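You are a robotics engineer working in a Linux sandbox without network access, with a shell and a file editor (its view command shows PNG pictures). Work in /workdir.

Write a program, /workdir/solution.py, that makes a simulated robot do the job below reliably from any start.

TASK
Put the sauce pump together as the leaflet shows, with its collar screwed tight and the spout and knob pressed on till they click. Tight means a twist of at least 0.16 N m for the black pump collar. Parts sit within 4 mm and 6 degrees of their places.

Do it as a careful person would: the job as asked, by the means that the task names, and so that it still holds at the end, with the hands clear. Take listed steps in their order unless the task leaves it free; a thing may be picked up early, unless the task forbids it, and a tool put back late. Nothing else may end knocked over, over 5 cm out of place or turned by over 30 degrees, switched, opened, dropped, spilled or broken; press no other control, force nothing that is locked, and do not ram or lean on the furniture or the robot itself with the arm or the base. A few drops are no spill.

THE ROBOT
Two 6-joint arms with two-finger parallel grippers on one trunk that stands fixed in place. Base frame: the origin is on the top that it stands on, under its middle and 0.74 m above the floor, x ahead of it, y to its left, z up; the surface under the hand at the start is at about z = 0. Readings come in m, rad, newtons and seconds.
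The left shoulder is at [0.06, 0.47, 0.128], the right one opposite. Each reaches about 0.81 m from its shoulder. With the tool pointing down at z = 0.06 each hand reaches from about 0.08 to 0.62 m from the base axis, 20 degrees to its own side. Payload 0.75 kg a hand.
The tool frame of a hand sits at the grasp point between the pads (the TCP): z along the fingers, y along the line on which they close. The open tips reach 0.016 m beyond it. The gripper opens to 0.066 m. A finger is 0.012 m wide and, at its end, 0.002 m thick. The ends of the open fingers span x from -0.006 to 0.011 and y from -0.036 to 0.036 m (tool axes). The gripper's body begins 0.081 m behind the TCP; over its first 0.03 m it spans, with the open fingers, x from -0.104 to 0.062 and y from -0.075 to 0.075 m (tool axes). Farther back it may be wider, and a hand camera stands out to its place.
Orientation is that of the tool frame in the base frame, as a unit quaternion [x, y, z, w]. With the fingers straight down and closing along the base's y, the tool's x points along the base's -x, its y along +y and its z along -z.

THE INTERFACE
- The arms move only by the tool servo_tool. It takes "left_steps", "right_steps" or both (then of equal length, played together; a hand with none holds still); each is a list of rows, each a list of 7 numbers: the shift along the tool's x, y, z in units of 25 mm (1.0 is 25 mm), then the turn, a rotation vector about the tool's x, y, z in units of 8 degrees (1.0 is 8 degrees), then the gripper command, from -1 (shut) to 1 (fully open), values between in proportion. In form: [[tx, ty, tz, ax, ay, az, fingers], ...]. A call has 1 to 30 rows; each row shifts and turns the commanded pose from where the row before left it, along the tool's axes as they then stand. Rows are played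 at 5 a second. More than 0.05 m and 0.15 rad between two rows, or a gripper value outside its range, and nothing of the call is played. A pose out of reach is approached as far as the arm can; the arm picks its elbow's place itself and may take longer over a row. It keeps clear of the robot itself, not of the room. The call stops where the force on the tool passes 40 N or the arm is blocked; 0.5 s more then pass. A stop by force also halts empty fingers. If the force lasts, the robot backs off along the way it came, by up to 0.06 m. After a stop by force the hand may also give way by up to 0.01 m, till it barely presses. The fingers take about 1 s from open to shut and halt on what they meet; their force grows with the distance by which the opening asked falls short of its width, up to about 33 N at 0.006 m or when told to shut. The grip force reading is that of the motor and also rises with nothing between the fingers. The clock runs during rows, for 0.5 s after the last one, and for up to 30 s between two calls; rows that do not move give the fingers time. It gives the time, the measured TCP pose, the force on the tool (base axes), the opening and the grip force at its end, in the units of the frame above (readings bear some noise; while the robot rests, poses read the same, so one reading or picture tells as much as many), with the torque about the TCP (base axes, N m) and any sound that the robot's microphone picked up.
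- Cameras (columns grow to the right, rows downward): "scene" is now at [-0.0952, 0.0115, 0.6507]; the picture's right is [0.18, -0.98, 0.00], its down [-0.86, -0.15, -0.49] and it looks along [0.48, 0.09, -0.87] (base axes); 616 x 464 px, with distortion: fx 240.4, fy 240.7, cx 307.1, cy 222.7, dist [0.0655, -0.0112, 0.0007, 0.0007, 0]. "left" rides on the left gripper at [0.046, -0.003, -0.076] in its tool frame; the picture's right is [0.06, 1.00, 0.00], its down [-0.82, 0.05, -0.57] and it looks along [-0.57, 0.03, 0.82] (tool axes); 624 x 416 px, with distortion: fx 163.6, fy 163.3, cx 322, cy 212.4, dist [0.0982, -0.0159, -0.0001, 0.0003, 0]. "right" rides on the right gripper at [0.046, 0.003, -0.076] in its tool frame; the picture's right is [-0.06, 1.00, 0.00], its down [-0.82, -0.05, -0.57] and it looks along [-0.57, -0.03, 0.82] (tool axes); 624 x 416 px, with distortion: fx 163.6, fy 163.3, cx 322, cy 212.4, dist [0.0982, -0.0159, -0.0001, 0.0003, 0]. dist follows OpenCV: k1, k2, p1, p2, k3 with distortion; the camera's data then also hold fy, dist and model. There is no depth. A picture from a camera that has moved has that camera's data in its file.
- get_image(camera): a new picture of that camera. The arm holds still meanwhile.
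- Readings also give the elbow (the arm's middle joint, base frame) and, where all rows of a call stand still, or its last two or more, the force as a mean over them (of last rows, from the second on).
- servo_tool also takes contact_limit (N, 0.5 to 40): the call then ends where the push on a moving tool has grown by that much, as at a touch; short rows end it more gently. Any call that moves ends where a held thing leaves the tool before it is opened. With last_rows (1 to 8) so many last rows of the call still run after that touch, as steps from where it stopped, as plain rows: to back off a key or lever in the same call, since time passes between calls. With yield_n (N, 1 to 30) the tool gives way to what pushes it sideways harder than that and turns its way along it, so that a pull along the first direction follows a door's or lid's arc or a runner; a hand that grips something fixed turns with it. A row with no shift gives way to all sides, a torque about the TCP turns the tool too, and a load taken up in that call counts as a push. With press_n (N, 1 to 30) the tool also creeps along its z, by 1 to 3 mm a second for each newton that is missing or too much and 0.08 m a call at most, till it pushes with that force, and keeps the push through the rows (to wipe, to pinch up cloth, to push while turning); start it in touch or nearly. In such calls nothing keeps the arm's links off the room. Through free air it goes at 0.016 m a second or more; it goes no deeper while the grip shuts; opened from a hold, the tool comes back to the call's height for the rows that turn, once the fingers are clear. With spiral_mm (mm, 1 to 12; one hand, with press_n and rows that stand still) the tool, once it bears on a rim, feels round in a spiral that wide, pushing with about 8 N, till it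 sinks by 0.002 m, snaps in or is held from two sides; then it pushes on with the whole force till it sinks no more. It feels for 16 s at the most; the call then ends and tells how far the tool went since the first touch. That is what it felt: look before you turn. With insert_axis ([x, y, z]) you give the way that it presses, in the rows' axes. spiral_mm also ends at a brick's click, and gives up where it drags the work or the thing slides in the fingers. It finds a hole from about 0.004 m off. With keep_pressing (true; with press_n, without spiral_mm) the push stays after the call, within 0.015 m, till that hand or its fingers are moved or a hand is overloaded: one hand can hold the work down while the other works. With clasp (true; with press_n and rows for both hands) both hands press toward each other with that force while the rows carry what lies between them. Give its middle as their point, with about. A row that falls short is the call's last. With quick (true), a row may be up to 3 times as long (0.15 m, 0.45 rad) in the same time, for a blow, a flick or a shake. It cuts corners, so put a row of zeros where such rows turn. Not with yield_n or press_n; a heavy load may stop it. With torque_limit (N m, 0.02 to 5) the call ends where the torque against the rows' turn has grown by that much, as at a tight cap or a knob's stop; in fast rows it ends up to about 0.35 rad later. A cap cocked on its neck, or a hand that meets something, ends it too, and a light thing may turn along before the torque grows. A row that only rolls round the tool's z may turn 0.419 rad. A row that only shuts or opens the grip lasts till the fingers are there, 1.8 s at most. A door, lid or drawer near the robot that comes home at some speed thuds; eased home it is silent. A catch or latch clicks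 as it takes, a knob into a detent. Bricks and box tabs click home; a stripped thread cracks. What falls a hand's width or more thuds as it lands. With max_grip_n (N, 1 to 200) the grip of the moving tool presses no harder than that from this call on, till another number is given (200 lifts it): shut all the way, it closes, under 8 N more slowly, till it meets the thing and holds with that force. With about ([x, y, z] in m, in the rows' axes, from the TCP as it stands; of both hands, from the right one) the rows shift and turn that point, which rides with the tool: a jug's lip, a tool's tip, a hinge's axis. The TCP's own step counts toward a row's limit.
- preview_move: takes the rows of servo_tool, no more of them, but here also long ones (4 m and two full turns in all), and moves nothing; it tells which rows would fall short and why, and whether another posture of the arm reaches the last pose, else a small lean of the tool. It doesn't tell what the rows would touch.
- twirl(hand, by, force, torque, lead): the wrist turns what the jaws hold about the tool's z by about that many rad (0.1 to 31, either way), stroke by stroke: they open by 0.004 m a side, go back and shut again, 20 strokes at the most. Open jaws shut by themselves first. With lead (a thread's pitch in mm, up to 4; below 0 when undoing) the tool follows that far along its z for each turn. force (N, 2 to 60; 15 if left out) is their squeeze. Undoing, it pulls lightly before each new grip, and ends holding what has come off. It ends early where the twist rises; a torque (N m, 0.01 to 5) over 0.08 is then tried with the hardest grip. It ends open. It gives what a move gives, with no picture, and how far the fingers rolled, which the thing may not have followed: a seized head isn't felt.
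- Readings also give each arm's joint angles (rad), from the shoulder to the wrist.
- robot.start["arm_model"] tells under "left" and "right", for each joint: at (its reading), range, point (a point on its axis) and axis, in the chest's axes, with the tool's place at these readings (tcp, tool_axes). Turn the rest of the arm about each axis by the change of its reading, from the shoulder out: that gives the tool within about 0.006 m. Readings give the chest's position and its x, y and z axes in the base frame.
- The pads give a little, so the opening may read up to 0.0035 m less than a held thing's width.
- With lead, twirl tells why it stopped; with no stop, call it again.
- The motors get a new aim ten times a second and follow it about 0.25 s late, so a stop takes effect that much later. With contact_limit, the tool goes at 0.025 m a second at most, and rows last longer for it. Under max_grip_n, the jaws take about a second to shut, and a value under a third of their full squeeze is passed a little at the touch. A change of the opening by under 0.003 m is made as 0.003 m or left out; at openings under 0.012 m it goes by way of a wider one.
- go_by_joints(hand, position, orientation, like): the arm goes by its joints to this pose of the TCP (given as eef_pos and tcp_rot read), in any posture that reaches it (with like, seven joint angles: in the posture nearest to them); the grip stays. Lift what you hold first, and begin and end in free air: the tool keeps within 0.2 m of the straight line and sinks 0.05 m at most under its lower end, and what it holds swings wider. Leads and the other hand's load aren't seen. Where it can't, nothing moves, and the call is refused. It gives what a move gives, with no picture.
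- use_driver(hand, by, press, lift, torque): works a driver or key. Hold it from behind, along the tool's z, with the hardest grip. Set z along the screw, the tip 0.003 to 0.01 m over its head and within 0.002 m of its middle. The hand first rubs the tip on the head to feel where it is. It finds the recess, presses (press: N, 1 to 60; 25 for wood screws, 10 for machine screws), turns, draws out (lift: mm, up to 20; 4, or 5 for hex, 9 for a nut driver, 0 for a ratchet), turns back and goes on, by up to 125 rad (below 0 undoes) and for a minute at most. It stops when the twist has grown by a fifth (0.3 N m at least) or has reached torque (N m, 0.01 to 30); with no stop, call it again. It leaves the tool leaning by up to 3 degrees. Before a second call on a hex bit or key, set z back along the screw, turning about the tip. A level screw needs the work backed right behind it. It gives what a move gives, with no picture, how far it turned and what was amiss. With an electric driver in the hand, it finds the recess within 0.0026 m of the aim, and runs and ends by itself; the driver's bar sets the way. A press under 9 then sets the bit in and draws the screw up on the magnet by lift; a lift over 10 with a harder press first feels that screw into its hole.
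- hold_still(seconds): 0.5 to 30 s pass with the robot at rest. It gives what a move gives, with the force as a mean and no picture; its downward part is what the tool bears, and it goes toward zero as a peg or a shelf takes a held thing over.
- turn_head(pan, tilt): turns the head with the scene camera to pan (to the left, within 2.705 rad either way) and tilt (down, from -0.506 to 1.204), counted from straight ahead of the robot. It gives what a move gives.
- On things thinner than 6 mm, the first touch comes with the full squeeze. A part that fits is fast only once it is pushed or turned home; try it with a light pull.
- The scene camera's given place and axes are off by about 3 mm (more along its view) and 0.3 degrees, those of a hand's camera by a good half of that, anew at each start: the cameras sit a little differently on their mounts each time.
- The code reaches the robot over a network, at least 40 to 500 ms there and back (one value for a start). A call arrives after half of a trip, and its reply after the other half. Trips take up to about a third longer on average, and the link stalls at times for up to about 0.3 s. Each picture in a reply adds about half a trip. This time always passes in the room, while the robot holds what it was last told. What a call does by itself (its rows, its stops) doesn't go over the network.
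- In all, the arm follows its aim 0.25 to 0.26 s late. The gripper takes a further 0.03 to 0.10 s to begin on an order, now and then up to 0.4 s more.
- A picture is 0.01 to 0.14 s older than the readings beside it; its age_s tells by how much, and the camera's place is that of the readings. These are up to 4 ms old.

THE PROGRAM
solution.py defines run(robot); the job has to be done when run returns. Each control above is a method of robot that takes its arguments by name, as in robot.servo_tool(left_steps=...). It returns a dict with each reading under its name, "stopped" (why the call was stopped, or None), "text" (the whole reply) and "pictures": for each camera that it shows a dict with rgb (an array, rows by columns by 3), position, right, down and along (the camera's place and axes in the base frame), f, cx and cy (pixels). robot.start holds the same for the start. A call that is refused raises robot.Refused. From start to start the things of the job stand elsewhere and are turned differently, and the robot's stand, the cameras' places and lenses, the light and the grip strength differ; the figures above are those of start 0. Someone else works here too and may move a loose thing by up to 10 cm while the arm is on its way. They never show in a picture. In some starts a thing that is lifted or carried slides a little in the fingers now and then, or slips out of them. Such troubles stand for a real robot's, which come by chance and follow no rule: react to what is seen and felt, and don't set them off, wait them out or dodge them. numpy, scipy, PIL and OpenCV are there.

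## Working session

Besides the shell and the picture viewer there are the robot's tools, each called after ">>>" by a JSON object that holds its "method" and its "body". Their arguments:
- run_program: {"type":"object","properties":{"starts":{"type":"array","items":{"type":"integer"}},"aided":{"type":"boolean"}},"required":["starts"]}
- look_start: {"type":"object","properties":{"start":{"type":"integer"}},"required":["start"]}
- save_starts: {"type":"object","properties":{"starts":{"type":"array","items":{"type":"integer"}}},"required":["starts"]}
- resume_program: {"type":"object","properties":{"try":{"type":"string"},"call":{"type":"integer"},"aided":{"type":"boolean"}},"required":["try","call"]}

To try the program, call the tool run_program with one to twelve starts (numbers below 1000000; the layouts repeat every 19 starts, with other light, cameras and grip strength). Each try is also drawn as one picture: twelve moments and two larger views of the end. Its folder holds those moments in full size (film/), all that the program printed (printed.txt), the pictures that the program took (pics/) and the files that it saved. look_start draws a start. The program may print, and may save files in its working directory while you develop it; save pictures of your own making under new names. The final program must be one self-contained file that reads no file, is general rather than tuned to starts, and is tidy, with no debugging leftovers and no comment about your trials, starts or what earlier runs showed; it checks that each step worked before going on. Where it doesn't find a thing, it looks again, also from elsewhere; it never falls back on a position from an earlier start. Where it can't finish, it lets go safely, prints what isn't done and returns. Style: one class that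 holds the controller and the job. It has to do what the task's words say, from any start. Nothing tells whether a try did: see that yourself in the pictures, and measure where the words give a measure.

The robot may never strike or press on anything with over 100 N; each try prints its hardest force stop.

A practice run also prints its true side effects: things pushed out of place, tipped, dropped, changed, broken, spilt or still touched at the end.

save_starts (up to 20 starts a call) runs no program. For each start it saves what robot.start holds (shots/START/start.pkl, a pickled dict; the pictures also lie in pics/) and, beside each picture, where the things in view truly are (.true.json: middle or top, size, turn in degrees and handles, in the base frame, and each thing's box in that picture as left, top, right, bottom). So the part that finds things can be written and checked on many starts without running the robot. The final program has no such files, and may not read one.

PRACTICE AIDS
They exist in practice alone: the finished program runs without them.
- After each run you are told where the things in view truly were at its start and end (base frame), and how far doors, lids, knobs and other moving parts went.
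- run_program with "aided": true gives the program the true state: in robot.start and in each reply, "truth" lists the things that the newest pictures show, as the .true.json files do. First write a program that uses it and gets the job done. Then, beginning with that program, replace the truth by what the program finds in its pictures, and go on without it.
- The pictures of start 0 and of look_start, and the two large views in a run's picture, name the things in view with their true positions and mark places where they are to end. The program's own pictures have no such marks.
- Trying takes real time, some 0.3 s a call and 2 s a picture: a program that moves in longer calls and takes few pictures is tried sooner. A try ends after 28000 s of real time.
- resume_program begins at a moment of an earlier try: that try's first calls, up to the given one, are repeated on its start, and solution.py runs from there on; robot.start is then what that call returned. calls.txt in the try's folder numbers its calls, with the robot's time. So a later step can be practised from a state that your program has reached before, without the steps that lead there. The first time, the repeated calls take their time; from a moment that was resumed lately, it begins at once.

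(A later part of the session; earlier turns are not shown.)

```bash
cd /workdir && ls -la . src dev /tmp/src_022 && wc -l src/*.py && cat dev/build.sh
```

```text
.:
total 128
drwxr-xr-x  8 agent agent  4096 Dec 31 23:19 .
drwxr-xr-x 22 root  root   4096 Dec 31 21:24 ..
drwxr-xr-x  2 agent agent  4096 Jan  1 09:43 dev
drwxr-xr-x  2 agent agent  4096 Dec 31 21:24 pics
drwxr-xr-x 89 agent agent  4096 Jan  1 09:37 runs
drwxr-xr-x 21 agent agent  4096 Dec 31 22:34 shots
-rw-r--r--  1 agent agent 98238 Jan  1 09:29 solution.py
drwxr-xr-x  2 agent agent  4096 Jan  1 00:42 src
drwxr-xr-x  3 agent agent  4096 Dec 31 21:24 start0

/tmp/src_022:
total 112
drwxr-xr-x  2 agent agent  4096 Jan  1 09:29 .
drwxrwxrwt 26 root  root   4096 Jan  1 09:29 ..
-rw-r--r--  1 agent agent  5957 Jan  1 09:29 a_base.py
-rw-r--r--  1 agent agent 17701 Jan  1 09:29 b_shapes.py
-rw-r--r--  1 agent agent  3482 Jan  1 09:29 c_job.py
-rw-r--r--  1 agent agent  8211 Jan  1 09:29 d_filter.py
-rw-r--r--  1 agent agent 17449 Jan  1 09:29 e_vision.py
-rw-r--r--  1 agent agent 10427 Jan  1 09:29 f_motion.py
-rw-r--r--  1 agent agent  9405 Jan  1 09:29 g_plan.py
-rw-r--r--  1 agent agent 15279 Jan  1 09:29 h_steps.py

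dev:
total 344608
drwxr-xr-x 2 agent agent      4096 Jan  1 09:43 .
drwxr-xr-x 8 agent agent      4096 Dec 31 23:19 ..
-rw-r--r-- 1 agent agent       645 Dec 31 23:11 a.txt
-rwxr-xr-x 1 agent agent       264 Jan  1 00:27 build.sh
-rw-r--r-- 1 agent agent      1181 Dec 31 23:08 c1.py
-rw-r--r-- 1 agent agent      3453 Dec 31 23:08 c2.py
-rw-r--r-- 1 agent agent      1846 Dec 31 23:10 c3.py
-rw-r--r-- 1 agent agent      1507 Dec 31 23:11 c4.py
-rw-r--r-- 1 agent agent      1858 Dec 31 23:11 c5.py
-rw-r--r-- 1 agent agent     89038 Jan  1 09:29 core.py
-rw-r--r-- 1 agent agent      5094 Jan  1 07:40 dbg.py
-rw-r--r-- 1 agent agent      1348 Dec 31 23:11 dim.json
-rw-r--r-- 1 agent agent       889 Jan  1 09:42 dv.py
-rw-r--r-- 1 agent agent       914 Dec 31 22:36 e1.py
-rw-r--r-- 1 agent agent      1529 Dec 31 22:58 e2.py
-rw-r--r-- 1 agent agent      1297 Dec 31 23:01 e3.py
-rw-r--r-- 1 agent agent      1246 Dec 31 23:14 e4.py
-rw-r--r-- 1 agent agent       354 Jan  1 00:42 ed.py
-rw-r--r-- 1 agent agent   2541643 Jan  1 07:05 f0.pkl
-rw-r--r-- 1 agent agent   2541635 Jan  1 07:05 f1.pkl
-rw-r--r-- 1 agent agent   2541640 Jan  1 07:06 f10.pkl
-rw-r--r-- 1 agent agent   2541638 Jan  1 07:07 f11.pkl
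-rw-r--r-- 1 agent agent   2541641 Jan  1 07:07 f12.pkl
-rw-r--r-- 1 agent agent   2541638 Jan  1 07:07 f13.pkl
-rw-r--r-- 1 agent agent   2541635 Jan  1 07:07 f14.pkl
-rw-r--r-- 1 agent agent   2541643 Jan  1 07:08 f15.pkl
-rw-r--r-- 1 agent agent   2541638 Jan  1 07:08 f16.pkl
-rw-r--r-- 1 agent agent   2541637 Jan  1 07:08 f17.pkl
-rw-r--r-- 1 agent agent   2541635 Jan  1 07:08 f18.pkl
-rw-r--r-- 1 agent agent   2541637 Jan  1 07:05 f2.pkl
-rw-r--r-- 1 agent agent   2541634 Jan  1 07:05 f3.pkl
-rw-r--r-- 1 agent agent   2541641 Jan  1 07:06 f4.pkl
-rw-r--r-- 1 agent agent   2541638 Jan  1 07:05 f5.pkl
-rw-r--r-- 1 agent agent   2541642 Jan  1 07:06 f6.pkl
-rw-r--r-- 1 agent agent   2541636 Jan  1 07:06 f7.pkl
-rw-r--r-- 1 agent agent   2541643 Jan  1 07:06 f8.pkl
-rw-r--r-- 1 agent agent   2541497 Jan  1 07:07 f9.pkl
-rw-r--r-- 1 agent agent      2376 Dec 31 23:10 kin.py
-rw-r--r-- 1 agent agent      1099 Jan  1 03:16 lf.py
-rw-r--r-- 1 agent agent       942 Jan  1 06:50 lf2.py
-rw-r--r-- 1 agent agent       778 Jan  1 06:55 lf3.py
-rw-r--r-- 1 agent agent       957 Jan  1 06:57 lf4.py
-rw-r--r-- 1 agent agent       750 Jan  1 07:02 lf5.py
-rw-r--r-- 1 agent agent      2112 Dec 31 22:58 lib0.py
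-rw-r--r-- 1 agent agent      1162 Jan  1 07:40 lk.py
-rw-r--r-- 1 agent agent   2702207 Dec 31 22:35 m0.png
-rw-r--r-- 1 agent agent   2522278 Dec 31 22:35 m1.png
-rw-r--r-- 1 agent agent   2600370 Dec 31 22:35 m2.png
-rw-r--r-- 1 agent agent   2718812 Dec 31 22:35 m3.png
-rw-r--r-- 1 agent agent   1874049 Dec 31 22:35 m4.png
-rw-r--r-- 1 agent agent      1295 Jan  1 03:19 mo.py
-rw-r--r-- 1 agent agent       683 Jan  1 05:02 mo2.py
-rw-r--r-- 1 agent agent       379 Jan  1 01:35 ol.py
-rw-r--r-- 1 agent agent       389 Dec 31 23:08 ov.py
-rw-r--r-- 1 agent agent       735 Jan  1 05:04 p1.py
-rw-r--r-- 1 agent agent   3682951 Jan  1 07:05 s0.png
-rw-r--r-- 1 agent agent   3598084 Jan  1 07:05 s1.png
-rw-r--r-- 1 agent agent      1116 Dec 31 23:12 s1.py
-rw-r--r-- 1 agent agent   3387835 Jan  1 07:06 s10.png
-rw-r--r-- 1 agent agent   3514816 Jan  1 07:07 s11.png
-rw-r--r-- 1 agent agent   3429299 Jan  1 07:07 s12.png
-rw-r--r-- 1 agent agent   3697379 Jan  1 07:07 s13.png
-rw-r--r-- 1 agent agent   3101954 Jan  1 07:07 s14.png
-rw-r--r-- 1 agent agent   3548323 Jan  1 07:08 s15.png
-rw-r--r-- 1 agent agent   3549908 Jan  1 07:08 s16.png
-rw-r--r-- 1 agent agent   2991570 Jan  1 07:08 s17.png
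-rw-r--r-- 1 agent agent   3279475 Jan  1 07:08 s18.png
-rw-r--r-- 1 agent agent   3628449 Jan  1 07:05 s2.png
-rw-r--r-- 1 agent agent       677 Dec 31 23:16 s2.py
-rw-r--r-- 1 agent agent   3558327 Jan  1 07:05 s3.png
-rw-r--r-- 1 agent agent   3468662 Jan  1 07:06 s4.png
-rw-r--r-- 1 agent agent   3468973 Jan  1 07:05 s5.png
-rw-r--r-- 1 agent agent   3166999 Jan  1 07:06 s6.png
-rw-r--r-- 1 agent agent   3684546 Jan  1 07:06 s7.png
-rw-r--r-- 1 agent agent   3372753 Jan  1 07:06 s8.png
-rw-r--r-- 1 agent agent   3447950 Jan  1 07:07 s9.png
-rw-r--r-- 1 agent agent       517 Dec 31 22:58 sheet.py
-rw-r--r-- 1 agent agent      3122 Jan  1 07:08 sl.py
-rw-r--r-- 1 agent agent      4564 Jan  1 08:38 smoke.py
-rw-r--r-- 1 agent agent 220745681 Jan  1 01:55 spout.pkl
-rwxr-xr-x 1 agent agent       284 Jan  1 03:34 sum.sh
-rw-r--r-- 1 agent agent       906 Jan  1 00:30 t1.py
-rw-r--r-- 1 agent agent      1166 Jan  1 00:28 t2.py
-rw-r--r-- 1 agent agent      1293 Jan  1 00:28 t3.py
-rw-r--r-- 1 agent agent      1676 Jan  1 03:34 t4.py
-rw-r--r-- 1 agent agent       590 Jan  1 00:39 t5.py
-rw-r--r-- 1 agent agent      1988 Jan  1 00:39 t6.py
-rw-r--r-- 1 agent agent       979 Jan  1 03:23 t7.py
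-rw-r--r-- 1 agent agent       572 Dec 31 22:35 tab.py
-rw-r--r-- 1 agent agent      1561 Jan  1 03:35 tools.py
-rw-r--r-- 1 agent agent       536 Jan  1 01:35 tr.py
-rw-r--r-- 1 agent agent      1108 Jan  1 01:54 u1.py
-rw-r--r-- 1 agent agent      1895 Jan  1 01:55 u2.py
-rw-r--r-- 1 agent agent   1328234 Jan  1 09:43 v.png
-rw-r--r-- 1 agent agent    772419 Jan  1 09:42 v1.png
-rw-r--r-- 1 agent agent    679623 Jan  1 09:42 v2.png
-rw-r--r-- 1 agent agent    582479 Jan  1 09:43 v3.png
-rw-r--r-- 1 agent agent    390902 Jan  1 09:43 v4.png
-rw-r--r-- 1 agent agent   1668523 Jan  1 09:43 v5.png
-rw-r--r-- 1 agent agent       429 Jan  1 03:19 vd.py
-rw-r--r-- 1 agent agent     11844 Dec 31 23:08 vis.py
-rw-r--r-- 1 agent agent       870 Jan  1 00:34 x1.py
-rw-r--r-- 1 agent agent       244 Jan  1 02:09 x2.py
-rw-r--r-- 1 agent agent       237 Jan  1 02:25 x3.py
-rw-r--r-- 1 agent agent      2545 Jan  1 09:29 x4.py

src:
total 112
drwxr-xr-x 2 agent agent  4096 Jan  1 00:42 .
drwxr-xr-x 8 agent agent  4096 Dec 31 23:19 ..
-rw-r--r-- 1 agent agent  5987 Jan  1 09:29 a_base.py
-rw-r--r-- 1 agent agent 18207 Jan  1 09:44 b_shapes.py
-rw-r--r-- 1 agent agent  3643 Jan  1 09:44 c_job.py
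-rw-r--r-- 1 agent agent  8244 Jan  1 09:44 d_filter.py
-rw-r--r-- 1 agent agent 19092 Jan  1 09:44 e_vision.py
-rw-r--r-- 1 agent agent 10427 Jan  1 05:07 f_motion.py
-rw-r--r-- 1 agent agent 10502 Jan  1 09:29 g_plan.py
-rw-r--r-- 1 agent agent 15279 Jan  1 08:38 h_steps.py
  157 src/a_base.py
  327 src/b_shapes.py
   69 src/c_job.py
  166 src/d_filter.py
  292 src/e_vision.py
  187 src/f_motion.py
  175 src/g_plan.py
  328 src/h_steps.py
 1701 total
#!/bin/bash
# build.sh [extra files]: concatenates src (+ extras) into solution.py; dev/core.py is always the plain build
cd /workdir
cat src/*.py > dev/core.py
cat src/*.py "$@" > solution.py
python3 -c "import ast;ast.parse(open('/workdir/solution.py').read())"
```

```bash
cd /workdir && cat src/a_*.py src/b_*.py 2>/dev/null
```

```text
"""Assemble the sauce pump: body into the well, then lid, plunger, collar, spout and knob.

The parts are found by fitting edge models to the pictures. One Kalman filter holds the places of
the parts and the errors of the arms and cameras, so that every picture also calibrates the arms.
Lengths are in metres, but the tables of shapes are in millimetres. Poses are 4 x 4 matrices.
"""
from itertools import product
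from types import SimpleNamespace as Bag

import cv2
import numpy as np
from scipy.spatial.transform import Rotation

MM = 0.001
DEG = np.pi / 180
UP = np.array([0.0, 0.0, 1.0])

# ---------------------------------------------------------------------------------------- poses


def frame(place=(0, 0, 0), axes=None):
    pose = np.eye(4)
    pose[:3, 3] = place
    if axes is not None:
        pose[:3, :3] = axes
    return pose


def turn(axis, angle):
    """Rotation matrix about the x (0), y (1) or z (2) axis."""
    matrix = np.eye(3)
    a, b = (axis + 1) % 3, (axis + 2) % 3
    matrix[a, a] = matrix[b, b] = np.cos(angle)
    matrix[b, a] = np.sin(angle)
    matrix[a, b] = -matrix[b, a]
    return matrix


def twist(six):
    return frame(six[:3], cv2.Rodrigues(np.array(six[3:], float))[0])


def untwist(pose):
    return np.r_[pose[:3, 3], Rotation.from_matrix(pose[:3, :3]).as_rotvec()]


def inverse(pose):
    return frame(-pose[:3, 3] @ pose[:3, :3], pose[:3, :3].T)


def mapped(pose, points):
    return points @ pose[:3, :3].T + pose[:3, 3]


def shifted(pose, by):
    return frame(pose[:3, 3] + by, pose[:3, :3])


def between(a, b, share):
    step = untwist(inverse(a) @ b)
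    return a @ twist(step * share)


def adjoint(pose):
    """Maps a small motion in the pose's own axes to one about the base frame's origin."""
    axes = pose[:3, :3]
    return np.block([[axes, np.cross(pose[:3, 3], axes.T).T], [np.zeros((3, 3)), axes]])


def yaw_of(pose):
    return np.arctan2(pose[1, 0] - pose[0, 1], pose[0, 0] + pose[1, 1])


def lean_of(pose):
    return np.arccos(np.clip(pose[2, 2], -1, 1))


def wrapped(angle):
    return (angle + np.pi) % (2 * np.pi) - np.pi


def pointing(heading, tilt):
    """Tool axes: fingers down but tilted toward the heading, the camera looking that way too."""
    return turn(2, heading) @ turn(1, np.pi - tilt)


def spread(shift, angle):
    """Standard deviations of a pose, from millimetres and degrees (one value or three of each)."""
    return np.r_[np.broadcast_to(shift, 3) * MM, np.broadcast_to(angle, 3) * DEG]


# ----------------------------------------------------------------------------------------- arms

SIDE = {"left": 1, "right": -1}
OTHER = {"left": "right", "right": "left"}
SHOULDER = {hand: np.array([0.06, 0.47 * side, 0.128]) for hand, side in SIDE.items()}
UPPER_ARM, FOREARM, HAND = np.array([0.06, 0.0, 0.3]), 0.3, 0.2
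LOWEST = np.array([-2.2, -1.6, 0.42, -2.6, 0.25, -2.98])
HIGHEST = np.array([2.2, 1.15, 2.95, 2.6, 2.12, 2.98])
FULL_OPENING = 0.066


def chain(hand, joints):
    """The tool's pose, a point on each joint's axis, and these axes."""
    side, shoulder = SIDE[hand], SHOULDER[hand]
    waist = turn(2, -side * joints[0])
    elbow = shoulder + waist @ turn(1, joints[1]) @ UPPER_ARM
    forearm = waist @ turn(1, joints[1] + joints[2] - np.pi / 2)
    wrist = elbow + FOREARM * forearm[:, 0]
    rolled = forearm @ turn(0, -side * joints[3])
    axes = rolled @ turn(1, joints[4] + np.pi / 2) @ turn(2, -side * joints[5])
    return (frame(wrist + HAND * axes[:, 2], axes),
            np.array([shoulder, shoulder, elbow, wrist, wrist, wrist]),
            np.array([-side * UP, waist[:, 1], waist[:, 1], -side * forearm[:, 0], rolled[:, 1],
                      -side * axes[:, 2]]))


def solve(hand, pose, slack=0.0):
    """Joint angles for a tool pose (elbow up, wrist bent down), or None where it is out of range."""
    side, upper = SIDE[hand], np.linalg.norm(UPPER_ARM)
    wrist = pose[:3, 3] - HAND * pose[:3, 2] - SHOULDER[hand]
    span = np.linalg.norm(wrist)
    if not 0.05 < span < upper + FOREARM:
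        return None
    heading, crank = np.arctan2(wrist[1], wrist[0]), np.arctan2(UPPER_ARM[0], UPPER_ARM[2])
    shoulder = (np.arccos(wrist[2] / span) - crank
                - np.arccos((upper ** 2 + span ** 2 - FOREARM ** 2) / (2 * upper * span)))
    elbow = crank + np.arccos((span ** 2 - upper ** 2 - FOREARM ** 2) / (2 * upper * FOREARM))
    rest = ((turn(2, heading) @ turn(1, shoulder + elbow - np.pi / 2)).T
            @ pose[:3, :3] @ turn(1, -np.pi / 2))
    joints = np.array([-side * heading, shoulder, elbow, -side * np.arctan2(rest[1, 0], -rest[2, 0]),
                       np.arccos(np.clip(rest[0, 0], -1, 1)), -side * np.arctan2(rest[0, 1], rest[0, 2])])
    give = slack * np.array([1, 1, 3, 3, 2, 1])
    return joints if np.all(joints > LOWEST - give) and np.all(joints < HIGHEST + give) else None


def weight_torques(hand, joints, load):
    """The torque that gravity puts on each joint, with a load (kg) in the fingers."""
    tool, points, axes = chain(hand, joints)
    shoulder, elbow, wrist = points[1:4]
    masses = np.array([0.8, 0.32, 0.41, 0.12, 0.6 + load])
    centres = np.array([shoulder + 0.7 * (elbow - shoulder), elbow + 0.35 * (wrist - elbow),
                        elbow + 0.8 * (wrist - elbow), wrist + 0.05 * tool[:3, 2],
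                        wrist + (0.069 + 0.22 * load) / masses[4] * tool[:3, 2]])
    arms = centres[None] - points[:, None]
    moments = arms[..., 0] * axes[:, 1:2] - arms[..., 1] * axes[:, :1]
    return 9.81 * (moments * np.triu(np.ones((6, 5)), -1)) @ masses


def servo_offset(hand, joints, load, ways):
    """How far each motor's aim must lie from its joint, against sag and friction, moving these ways."""
    torques = weight_torques(hand, joints, load)
    sag = torques * [0, 0.0028, 0.0023, 0.011, 0.006, 0]
    friction = np.abs(torques) * [0, 0.0014, 0.001, 0, 0, 0] + [0.0007, 0.004, 0.004, 0.0028, 0.0038, 0.0018]
    return ways * friction - sag


# --------------------------------------------------------------------------------------- shapes

BARREL_X, RISER_X = -31, 31


def outline(half_x, half_y, z, cut=3):
    return [line for side in (-1, 1) for line in (
        ((cut - half_x, side * half_y, z), (half_x - cut, side * half_y, z)),
        ((side * half_x, cut - half_y, z), (side * half_x, half_y - cut, z)))]


def corners(half_x, half_y, low, high):
    return [((x, y, low), (x, y, high)) for x in (-half_x, half_x) for y in (-half_y, half_y)]


def circle(radius, z, count, x=0):
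    return [(x + radius * np.cos(a), radius * np.sin(a), z) for a in np.arange(count) * 2 * np.pi / count]


def sheet(x, rise):
    """A point of the leaflet's face, which leans back."""
    return x, -92 + 153.5 * rise, 2 + 262 * rise


def box(low, high):
    """A convex solid as rows of (outward normal, offset)."""
    return np.c_[np.r_[np.eye(3), -np.eye(3)], np.r_[high, np.negative(low)]]


def edge_points(model, eye, count):
    """Points on a model's edges as seen from eye (in its frame), count for each stretch of edge,
    and the step from each point to the next."""
    ends = list(model.lines)
    for a, b, radius in model.tubes:
        along = (b - a) / np.linalg.norm(b - a)
        out = eye - a - along * ((eye - a) @ along) + 1e-9
        near = min(radius / np.linalg.norm(out), 0.999)
        out /= np.linalg.norm(out)
        across = np.cross(along, out) * np.sqrt(1 - near ** 2)
        ends += [np.array([a, b]) + radius * (near * out + side * across) for side in (-1, 1)]
    ends = np.reshape(ends, (-1, 2, 3))
    steps = np.repeat((ends[:, 1] - ends[:, 0]) / count, count, axis=0)
    points = np.repeat(ends[:, 0], count, axis=0) + steps * np.tile(np.arange(count) + 0.5, len(ends))[:, None]
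    angles = (np.arange(4 * count) + 0.5) * np.pi / (2 * count)
    round_ = np.c_[np.cos(angles), np.sin(angles), 0 * angles]
    return (np.vstack([points] + [(x, 0, z) + radius * round_ for x, z, radius in model.rings]),
            np.vstack([steps] + [np.cross(UP, round_) * radius * np.pi / (2 * count) for *_, radius in model.rings]))


def blocked(model, points, eye, skin=0.0004):
    """Whether the model's solids stand between each point and the eye (all in its frame)."""
    ray = eye - points + 1e-10
    hidden = np.zeros(len(points), bool)

    def radius_at(share, x):
        return np.hypot(points[:, 0] + share * ray[:, 0] - x, points[:, 1] + share * ray[:, 1])

    def through_solid(enter, leave):
        hit = enter < leave
        for x, radius in model.holes:
            hit &= np.maximum(radius_at(enter, x), radius_at(leave, x)) > radius + skin
        return hit

    for block in model.blocks:
        rate = ray @ block[:, :3].T
        share = (block[:, 3] - skin - points @ block[:, :3].T) / rate
        hidden |= through_solid(np.where(rate < 0, share, 0).max(1), np.where(rate > 0, share, 1).min(1))
    for x, low, high, radius in model.drums:
        caps = (np.array([[low + skin], [high - skin]]) - points[:, 2]) / ray[:, 2]
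        enter, leave = caps.min(0).clip(0), np.minimum(caps.max(0), 1)
        nearest = -((points[:, 0] - x) * ray[:, 0] + points[:, 1] * ray[:, 1]) / (ray[:, :2] ** 2).sum(1)
        hidden |= through_solid(enter, leave) & (radius_at(nearest.clip(enter, leave), x) < radius - skin)
    return hidden


def clearance(model, points):
    """A lower bound on each point's distance from the model's solids (points in its frame)."""
    gaps = [(points @ block[:, :3].T - block[:, 3]).max(1) for block in model.blocks]
    gaps += [np.maximum(np.hypot(points[:, 0] - x, points[:, 1]) - radius,
                        np.maximum(low - points[:, 2], points[:, 2] - high))
             for x, low, high, radius in model.drums]
    return np.min(gaps, axis=0)


def skin_points(model):
    """Points all over a model's surface, to test its clearance from other things."""
    points = [edge_points(model, eye, 7)[0] for eye in np.eye(3)[:2]]
    points += [circle(radius, z, 8, x) for x, low, high, radius in model.drums for z in (low, high)]
    points += [[(x, y, z) for x in (block[0, 3], -block[3, 3]) for y in (block[1, 3], -block[4, 3])
                for z in (block[2, 3], -block[5, 3])] for block in model.blocks]
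    points = np.vstack(points)
    return points[np.unique(np.round(points / 0.008), axis=0, return_index=True)[1]]


def shape(lines=(), rings=(), posts=(), tubes=(), blocks=(), drums=(), holes=(), spots=(), period=360,
          vivid=False, blur=0.25, rests=()):
    """A model for the cameras and for keeping clear.

    Edges: lines, rings (x, z, radius), and the outlines of tubes (end, end, radius) and posts.
    Solids: blocks, drums and posts (x, bottom, top, radius), pierced by holes (x, radius).
    Spots: (colour, 1 or -1 for present or absent, points); a vivid thing is known by them, and those
    inside a solid show from all sides. It may lie turned about its x axis by one of the angles in rests.
    The shape repeats after period degrees, and its edges are true to blur millimetres.
    """
    tubes = [*tubes, *(((x, 0, low), (x, 0, high), radius) for x, low, high, radius in posts)]
    model = Bag(lines=np.reshape(lines, (-1, 2, 3)) * MM, rings=np.reshape(rings, (-1, 3)) * MM,
                tubes=[(np.array(a) * MM, np.array(b) * MM, radius * MM) for a, b, radius in tubes],
                blocks=[block * [1, 1, 1, MM] for block in blocks],
                drums=np.reshape([*drums, *posts], (-1, 4)) * MM, holes=np.reshape(holes, (-1, 2)) * MM,
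                period=period * DEG, vivid=vivid, blur=blur * MM)
    model.spots = [(colour, sign, points, clearance(model, points).max() < -MM)
                   for colour, sign, points in spots for points in [np.array(points) * MM]]
    model.skin = skin_points(model)
    model.radius = np.linalg.norm(model.skin[:, :2], axis=1).max()
    model.rests = [np.eye(4)] + [frame(-(model.skin @ axes[2]).min() * UP, axes)
                                 for angle in rests for axes in [turn(0, angle * DEG)]]
    return model


SHAPES = {
    "well": shape(
        lines=outline(72.6, 50, 95, 5) + outline(74.2, 51.4, 0, 5) + corners(73.2, 50.7, 12, 88),
        blocks=[box((71.9, -50.7, 0), (73.2, 50.7, 95)), box((-73.2, -50.7, 0), (-71.9, 50.7, 95)),
                box((-73.2, 49.4, 0), (73.2, 50.7, 95)), box((-73.2, -50.7, 0), (73.2, -49.4, 95)),
                box((-73.2, -50.7, 0), (73.2, 50.7, 5))],
        spots=[("red", 1, [(x, y, z) for x in (-36, 0, 36) for y in (-53, 53) for z in (41, 66)]),
               ("blue", -1, [(x, y, 20) for x in (-40, 40) for y in (-20, 20)])],
        period=180, blur=0.4),
    "body": shape(
        lines=outline(52, 18, 11.5) + outline(52, 18, 0),
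        rings=[(BARREL_X, 114, 10.9), (BARREL_X, 113.5, 14.6), (RISER_X, 113, 5.3)],
        posts=[(BARREL_X, 12, 102, 14.8), (RISER_X, 12, 102, 7.1), (RISER_X, 102, 113, 5.3)],
        blocks=[box((-52, -18, 0), (52, 18, 12))], drums=[(BARREL_X, 102, 113.5, 14.6)],
        spots=[("dark", 1, circle(4, 114, 4, BARREL_X))], rests=(92, -92)),
    "lid": shape(
        lines=outline(78, 55.5, 10.3),
        rings=[(BARREL_X, 24, 21.5), (BARREL_X, 24, 15.5), (BARREL_X, 10.3, 21.5), (RISER_X, 10.3, 8.4)],
        blocks=[box((-78, -55.5, 8), (78, 55.5, 10.3))], drums=[(BARREL_X, 8, 24, 21.5)],
        holes=[(BARREL_X, 15.5), (RISER_X, 8.4)],
        spots=[("plain", 1, [(x, y, 10.5) for x in (-62, 5, 58) for y in (-38, 38)] + [(58, 0, 10.5)])]),
    "plunger": shape(
        rings=[(0, 61.5, 11.2), (0, 76.8, 11.2), (0, 144, 3.2)],
        posts=[(0, 61.5, 76.8, 11.2), (0, 77, 134, 5.5), (0, 134, 144, 3.2)], drums=[(0, 0, 61.5, 9.5)],
        spots=[("plain", 1, [(0, 0, 145)])], period=0, rests=(88,)),
    "collar": shape(
        rings=[(0, 0, 20.3), (0, 19.5, 20.3), (0, 0, 15.5), (0, 19.5, 6.8)], posts=[(0, 0, 19.5, 20.3)], holes=[(0, 6.5)],
        spots=[("dark", 1, circle(14, 12, 6)), ("dark", -1, circle(33, 8, 8)), ("red", -1, circle(10, 12, 3)),
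               ("blue", -1, circle(10, 12, 3))],
        period=0, vivid=True, rests=(90, 180)),
    "spout": shape(
        rings=[(0, 29.9, 7.5), (0, 27.7, 9.5), (0, 0, 9.5)], posts=[(0, 0, 27.7, 9.45)],
        tubes=[((10, 0, 22.4), (62, 0, 22.4), 4.8), ((71.5, 0, 17.3), (80.5, 0, 3.6), 4.8)],
        blocks=[box((9, -3.4, 19), (67, 3.4, 25.8)),
                np.r_[box((66, -3.4, 1), (84, 3.4, 24)), [(0.835, 0, 0.55, 72.6), (-0.835, 0, -0.55, -65.8)]]],
        drums=[(0, 27, 29.9, 7.5)], rests=(90, -90, 180)),
    "knob": shape(
        rings=[(0, 15.2, 19.2), (0, 26.2, 19.2), (0, 0, 10.5)], posts=[(0, 15.2, 26.2, 19.2), (0, 0, 15.2, 10.5)],
        spots=[("red", 1, circle(12, 21, 6)), ("red", -1, circle(33, 15, 8))], period=0, vivid=True, rests=(59, 98, 180)),
    "holder": shape(
        lines=outline(60, 35, 33.4) + outline(60, 35, 0) + corners(60, 35, 2, 31),
        blocks=[box((-60, -35, 0), (60, 35, 33.6)), box((50, -8, 33), (58, 8, 52))],
        spots=[("blue", 1, [(x, y, 34) for x in (-50, -10, 45) for y in (-26, 26)])], vivid=True, blur=0.4),
    "leaflet": shape(
        lines=[(sheet(x, rise), sheet(x + 103, rise)) for x in (-208, -104, 0, 104) for rise in (0, 1)]
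        + [(sheet(x, rise), sheet(x, rise + 0.33)) for x in (-210, 210) for rise in (0, 0.33, 0.67)],
        blocks=[np.r_[box((-210, -96, 0), (210, 96, 264)), [[0, -0.863, 0.505, 80]]]],
        spots=[("bright", 1, [sheet(x, rise) for x in (-195, -100, 0, 100, 195) for rise in (0.06, 0.3, 0.6, 0.96)]),
               ("plain", 1, [sheet(x, rise) for x, rise in (
                   (50, 0.95), (115, 0.95), (180, 0.95), (155, 0.5), (155, 0.38), (-175, 0.17), (-35, 0.17))]),
               ("plain", -1, [sheet(x, rise) for x, rise in (
                   (-180, 0.94), (-135, 0.94), (-80, 0.94), (-40, 0.94), (-50, 0.78), (52, 0.78), (147, 0.75),
                   (-151, 0.46), (-43, 0.47), (52, 0.3), (-105, 0.18))])],
        vivid=True, blur=2),
    "stand": shape(
        blocks=[box((-220, y - 55, 0), (-20, y + 55, 45)) for y in (-470, 470)]
        + [box((-40, y - 100, 0), (160, y + 100, 15)) for y in (-470, 470)]
        + [box((-5, y - 65, 0), (125, y + 65, 90)) for y in (-470, 470)],
        drums=[(0, 0, 45, 53), (0, 45, 100, 38)] + [(2 - 0.26 * z, z, z + 110, 31) for z in (100, 200, 300, 400)]),
}

# The +y finger with the jaws shut, in the tool frame: its blade and its knuckle as convex hulls,
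# and the edges of it that the hand's camera sees against the table.
FINGER_HULLS = [
    np.array([(7, 0, 16.5), (-3, 0, 16.5), (7, 2, 16.5), (-19, 6.8, -58), (18.5, 5.6, -38),
              (18, 24, -42), (-19, 24, -58)]) * MM,
    np.array([(x, y, z) for y in (6.3, 24.5) for x, z in
              ((18.5, -39), (25, -44), (28, -49), (28, -56), (19, -78), (-15, -60), (-15, -85))]) * MM]
FINGER_EDGES = np.array([((7, 0.36, 16.5), (-3, 0.36, 16.5)), ((-3.5, 0.94, 14), (-14, 2.05, -35)),
                         ((8.23, 2.6, 15), (12.94, 11, -7))])
SHAPES.update(dict.fromkeys(SIDE, shape(
    lines=[(line + [0, FULL_OPENING / 2 / MM, 0]) * [1, side, 1] for line in FINGER_EDGES for side in (-1, 1)])))
# Balls (x, y, z, radius) that enclose a finger, and the rest of the hand.
FINGER_BALLS = np.array([(x, y, z, radius) for z, y, radius, xs in (
    (15, 1.2, 1.5, (-3, 2, 7)), (8, 2.5, 2.5, (-3, 2, 7)), (0, 4, 3.5, (-4, 2, 8)), (-10, 6.5, 5, (-4, 8)),
    (-22, 9.5, 7, (-5, 9)), (-36, 13, 9, (-6, 11)), (-52, 16, 11, (-8, 5, 18)), (-70, 16, 12, (-8, 12)))
    for x in xs]) * MM
HAND_BALLS = np.array([(x, y, -97, 18) for x in (-18, 18) for y in (-60, -30, 0, 30, 60)]
                      + [(48, 0, -80, 15), (-50, 0, -112, 24), (-80, 0, -106, 27), (0, 0, -135, 38),
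                         (0, 0, -175, 40)]) * MM


def hand_balls(tool, opening):
    """Balls that enclose the fingers and the hand."""
    finger = FINGER_BALLS + [0, opening / 2, 0, 0]
    balls = np.vstack([finger, finger * [1, -1, 1, 1], HAND_BALLS])
    return np.c_[mapped(tool, balls[:, :3]), balls[:, 3]]


def arm_balls(hand, joints):
    """Balls that enclose the arm above the hand."""
    shoulder, elbow, wrist = chain(hand, joints)[1][1:4]
    links = np.vstack([np.linspace(wrist, elbow, 8), np.linspace(elbow, shoulder, 7)[1:5]])
    return np.c_[links, [0.045, 0.045, 0.04, 0.03, 0.03, 0.035, 0.045, 0.05] + [0.05] * 4]


# ------------------------------------------------------------------------------------- pictures


def picture(camera, data):
    """A picture with what the edge and colour tests need, and the camera's pose as it is read."""
    rgb = data["rgb"].astype(np.float32)
    left, _, right = np.linalg.svd(np.c_[data["right"], data["down"], data["along"]])
    return Bag(eye=camera + " eye", balls=np.zeros((0, 4)), rgb=rgb, tones=16 * np.sqrt(rgb + 6), read=frame(data["position"], left @ right),
               focal=(float(data["f"]), float(data.get("fy", data["f"]))), centre=(float(data["cx"]), float(data["cy"])),
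               lens=[float(k) for k in data.get("dist", np.zeros(5))], mask=np.zeros(rgb.shape[:2], np.uint8), maps={})


def pixels(view, points):
    """Where points in the camera's frame show in the picture."""
    flat = points[..., :2] / np.maximum(points[..., 2:], 0.002)
    x, y = flat[..., 0], flat[..., 1]
    square = np.minimum(x * x + y * y, 5.3)
    k1, k2, p1, p2 = view.lens[:4]
    scale = 1 + square * (k1 + k2 * square) + 2 * (p1 * y + p2 * x).clip(-0.01, 0.01)
    return np.stack([(x * scale + p2 * square) * view.focal[0] + view.centre[0],
                     (y * scale + p1 * square) * view.focal[1] + view.centre[1]], -1)


def sample(image, places, blend=cv2.INTER_LINEAR, outside=0.0):
    """The image's values at an array of pixel places."""
    count = places.size // 2
    grid = np.zeros((count // 1024 * 1024 + 1024, 2), np.float32)
    grid[:count] = places.reshape(-1, 2).clip(-9999, 9999)
    values = cv2.remap(image, grid.reshape(-1, 1024, 2), None, blend, borderValue=(outside,) * 4)
    return values.reshape(len(grid), -1)[:count].reshape(places.shape[:-1] + image.shape[2:])


def finger_mask(view, mount, opening):
    """Marks the pixels that a hand's own fingers and body cover."""
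    mask = np.zeros_like(view.mask)
    share = np.linspace(0, 1, 20)[:, None]
    for side in (-1, 1):
        for hull in FINGER_HULLS:
            points = mapped(inverse(mount), (hull + [0, opening / 2, 0]) * [1, side, 1])
            rim = cv2.convexHull((points[:, :2] / np.maximum(points[:, 2:], 0.004)).astype(np.float32))
            rim = (rim * (1 - share) + np.roll(rim, -1, axis=0) * share).reshape(-1, 2)
            cv2.fillPoly(mask, [pixels(view, np.c_[rim, np.ones(len(rim))]).round().astype(np.int32)], 1)
    mask[int(view.centre[1] + 1.1 * view.focal[1]):] = 1
    return cv2.dilate(mask, np.ones((5, 5), np.uint8))


def colour_map(view, colour):
    """From -1 (surely not) to 1 (surely) for each pixel."""
    if colour not in view.maps:
        red, green, blue = np.moveaxis(cv2.GaussianBlur(view.rgb, (0, 0), 0.7), 2, 0)
        value = np.maximum(np.maximum(red, green), blue)
        usual = np.percentile(value[view.mask == 0], 65)
        if colour == "plain":
            level = 2 - cv2.morphologyEx(np.sqrt(value), cv2.MORPH_GRADIENT, np.ones((3, 3))) * 2.5
            level = np.minimum(level, (value / usual - 0.5) * 8)
        else:
            level = {"red": ((red - green) / (red + 15) - 0.31) * 10, "blue": ((blue - red) / (blue + 15) - 0.27) * 8,
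                     "dark": (0.53 - value / usual) * 9, "bright": (blue / usual - 0.85) * 6}[colour]
        view.maps[colour] = (level.clip(-1, 1) * (view.mask == 0)).astype(np.float32)
    return view.maps[colour]


def edge_field(view, blur):
    """Blurred edge strength as a vector of twice the edge's angle: clutter cancels out in it."""
    if blur not in view.maps:
        tones = cv2.GaussianBlur(view.tones, (0, 0), 0.6)
        dx, dy = (cv2.Sobel(tones, cv2.CV_32F, *order, scale=0.125) for order in ((1, 0), (0, 1)))
        field = np.dstack([(dx * dx - dy * dy).mean(2), (2 * dx * dy).mean(2)])
        field *= ((view.mask == 0) / (np.linalg.norm(field, axis=2) + 9))[..., None]
        view.maps[blur] = cv2.GaussianBlur(field, (0, 0), blur)
    return view.maps[blur]


def edge_match(view, blur, places, normals):
    field = sample(edge_field(view, blur), places)
    x, y = normals[..., 0], normals[..., 1]
    return field[..., 0] * (x * x - y * y) + field[..., 1] * 2 * x * y


def edge_peaks(view, places, normals, reach):
    """Offsets and weights of the best edges that cross each normal, within reach pixels."""
    offsets = np.arange(-np.ceil(reach) - 1, np.ceil(reach) + 1.1, 0.5)
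    line = places[:, None] + offsets[:, None] * normals[:, None]
    aside = 1.2 * normals[:, None, ::-1] * [1, -1]
    tones = sum(sample(view.tones, line + k * aside, cv2.INTER_CUBIC) for k in (-1, 0, 1)) / 3
    slope = np.sqrt(((tones[:, 2:] - tones[:, :-2]) ** 2).mean(2))
    covered = sample(view.mask, line[:, 1:-1], cv2.INTER_NEAREST, 1) > 0
    before, here, after = slope[:, :-2], slope[:, 1:-1], slope[:, 2:]
    peak = (here > before) & (here >= after) & ~covered[:, :-2] & ~covered[:, 2:]
    where = offsets[2:-2] + peak * 0.25 * (before - after) / np.minimum(before - 2 * here + after, -1e-6)
    weights = peak * here ** 2 / (here ** 2 + 9) * np.sqrt(here / (here + 25))
    best = np.argsort(-weights, axis=1)[:, :6]
    return np.take_along_axis(where, best, 1), np.take_along_axis(weights, best, 1)


def nearest_edges(peaks, offsets, width):
    """The offset of the edge near each expected offset, and how sure it is (0 to 1)."""
    where, weights = peaks
    pull = weights * np.exp(-0.5 * ((where - offsets[:, None]) / width) ** 2)
    total = pull.sum(1)
    return (pull * where).sum(1) / (total + 1e-9), total / (total + 0.08)


def distinct(keys, scores, apart, count):
    """The indices of the best scores whose keys lie this far apart."""
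    order, chosen = np.argsort(-scores), []
    while len(order) and len(chosen) < count:
        chosen.append(order[0])
        order = order[np.linalg.norm(keys[order] - keys[order[0]], axis=1) > apart]
    return chosen
```

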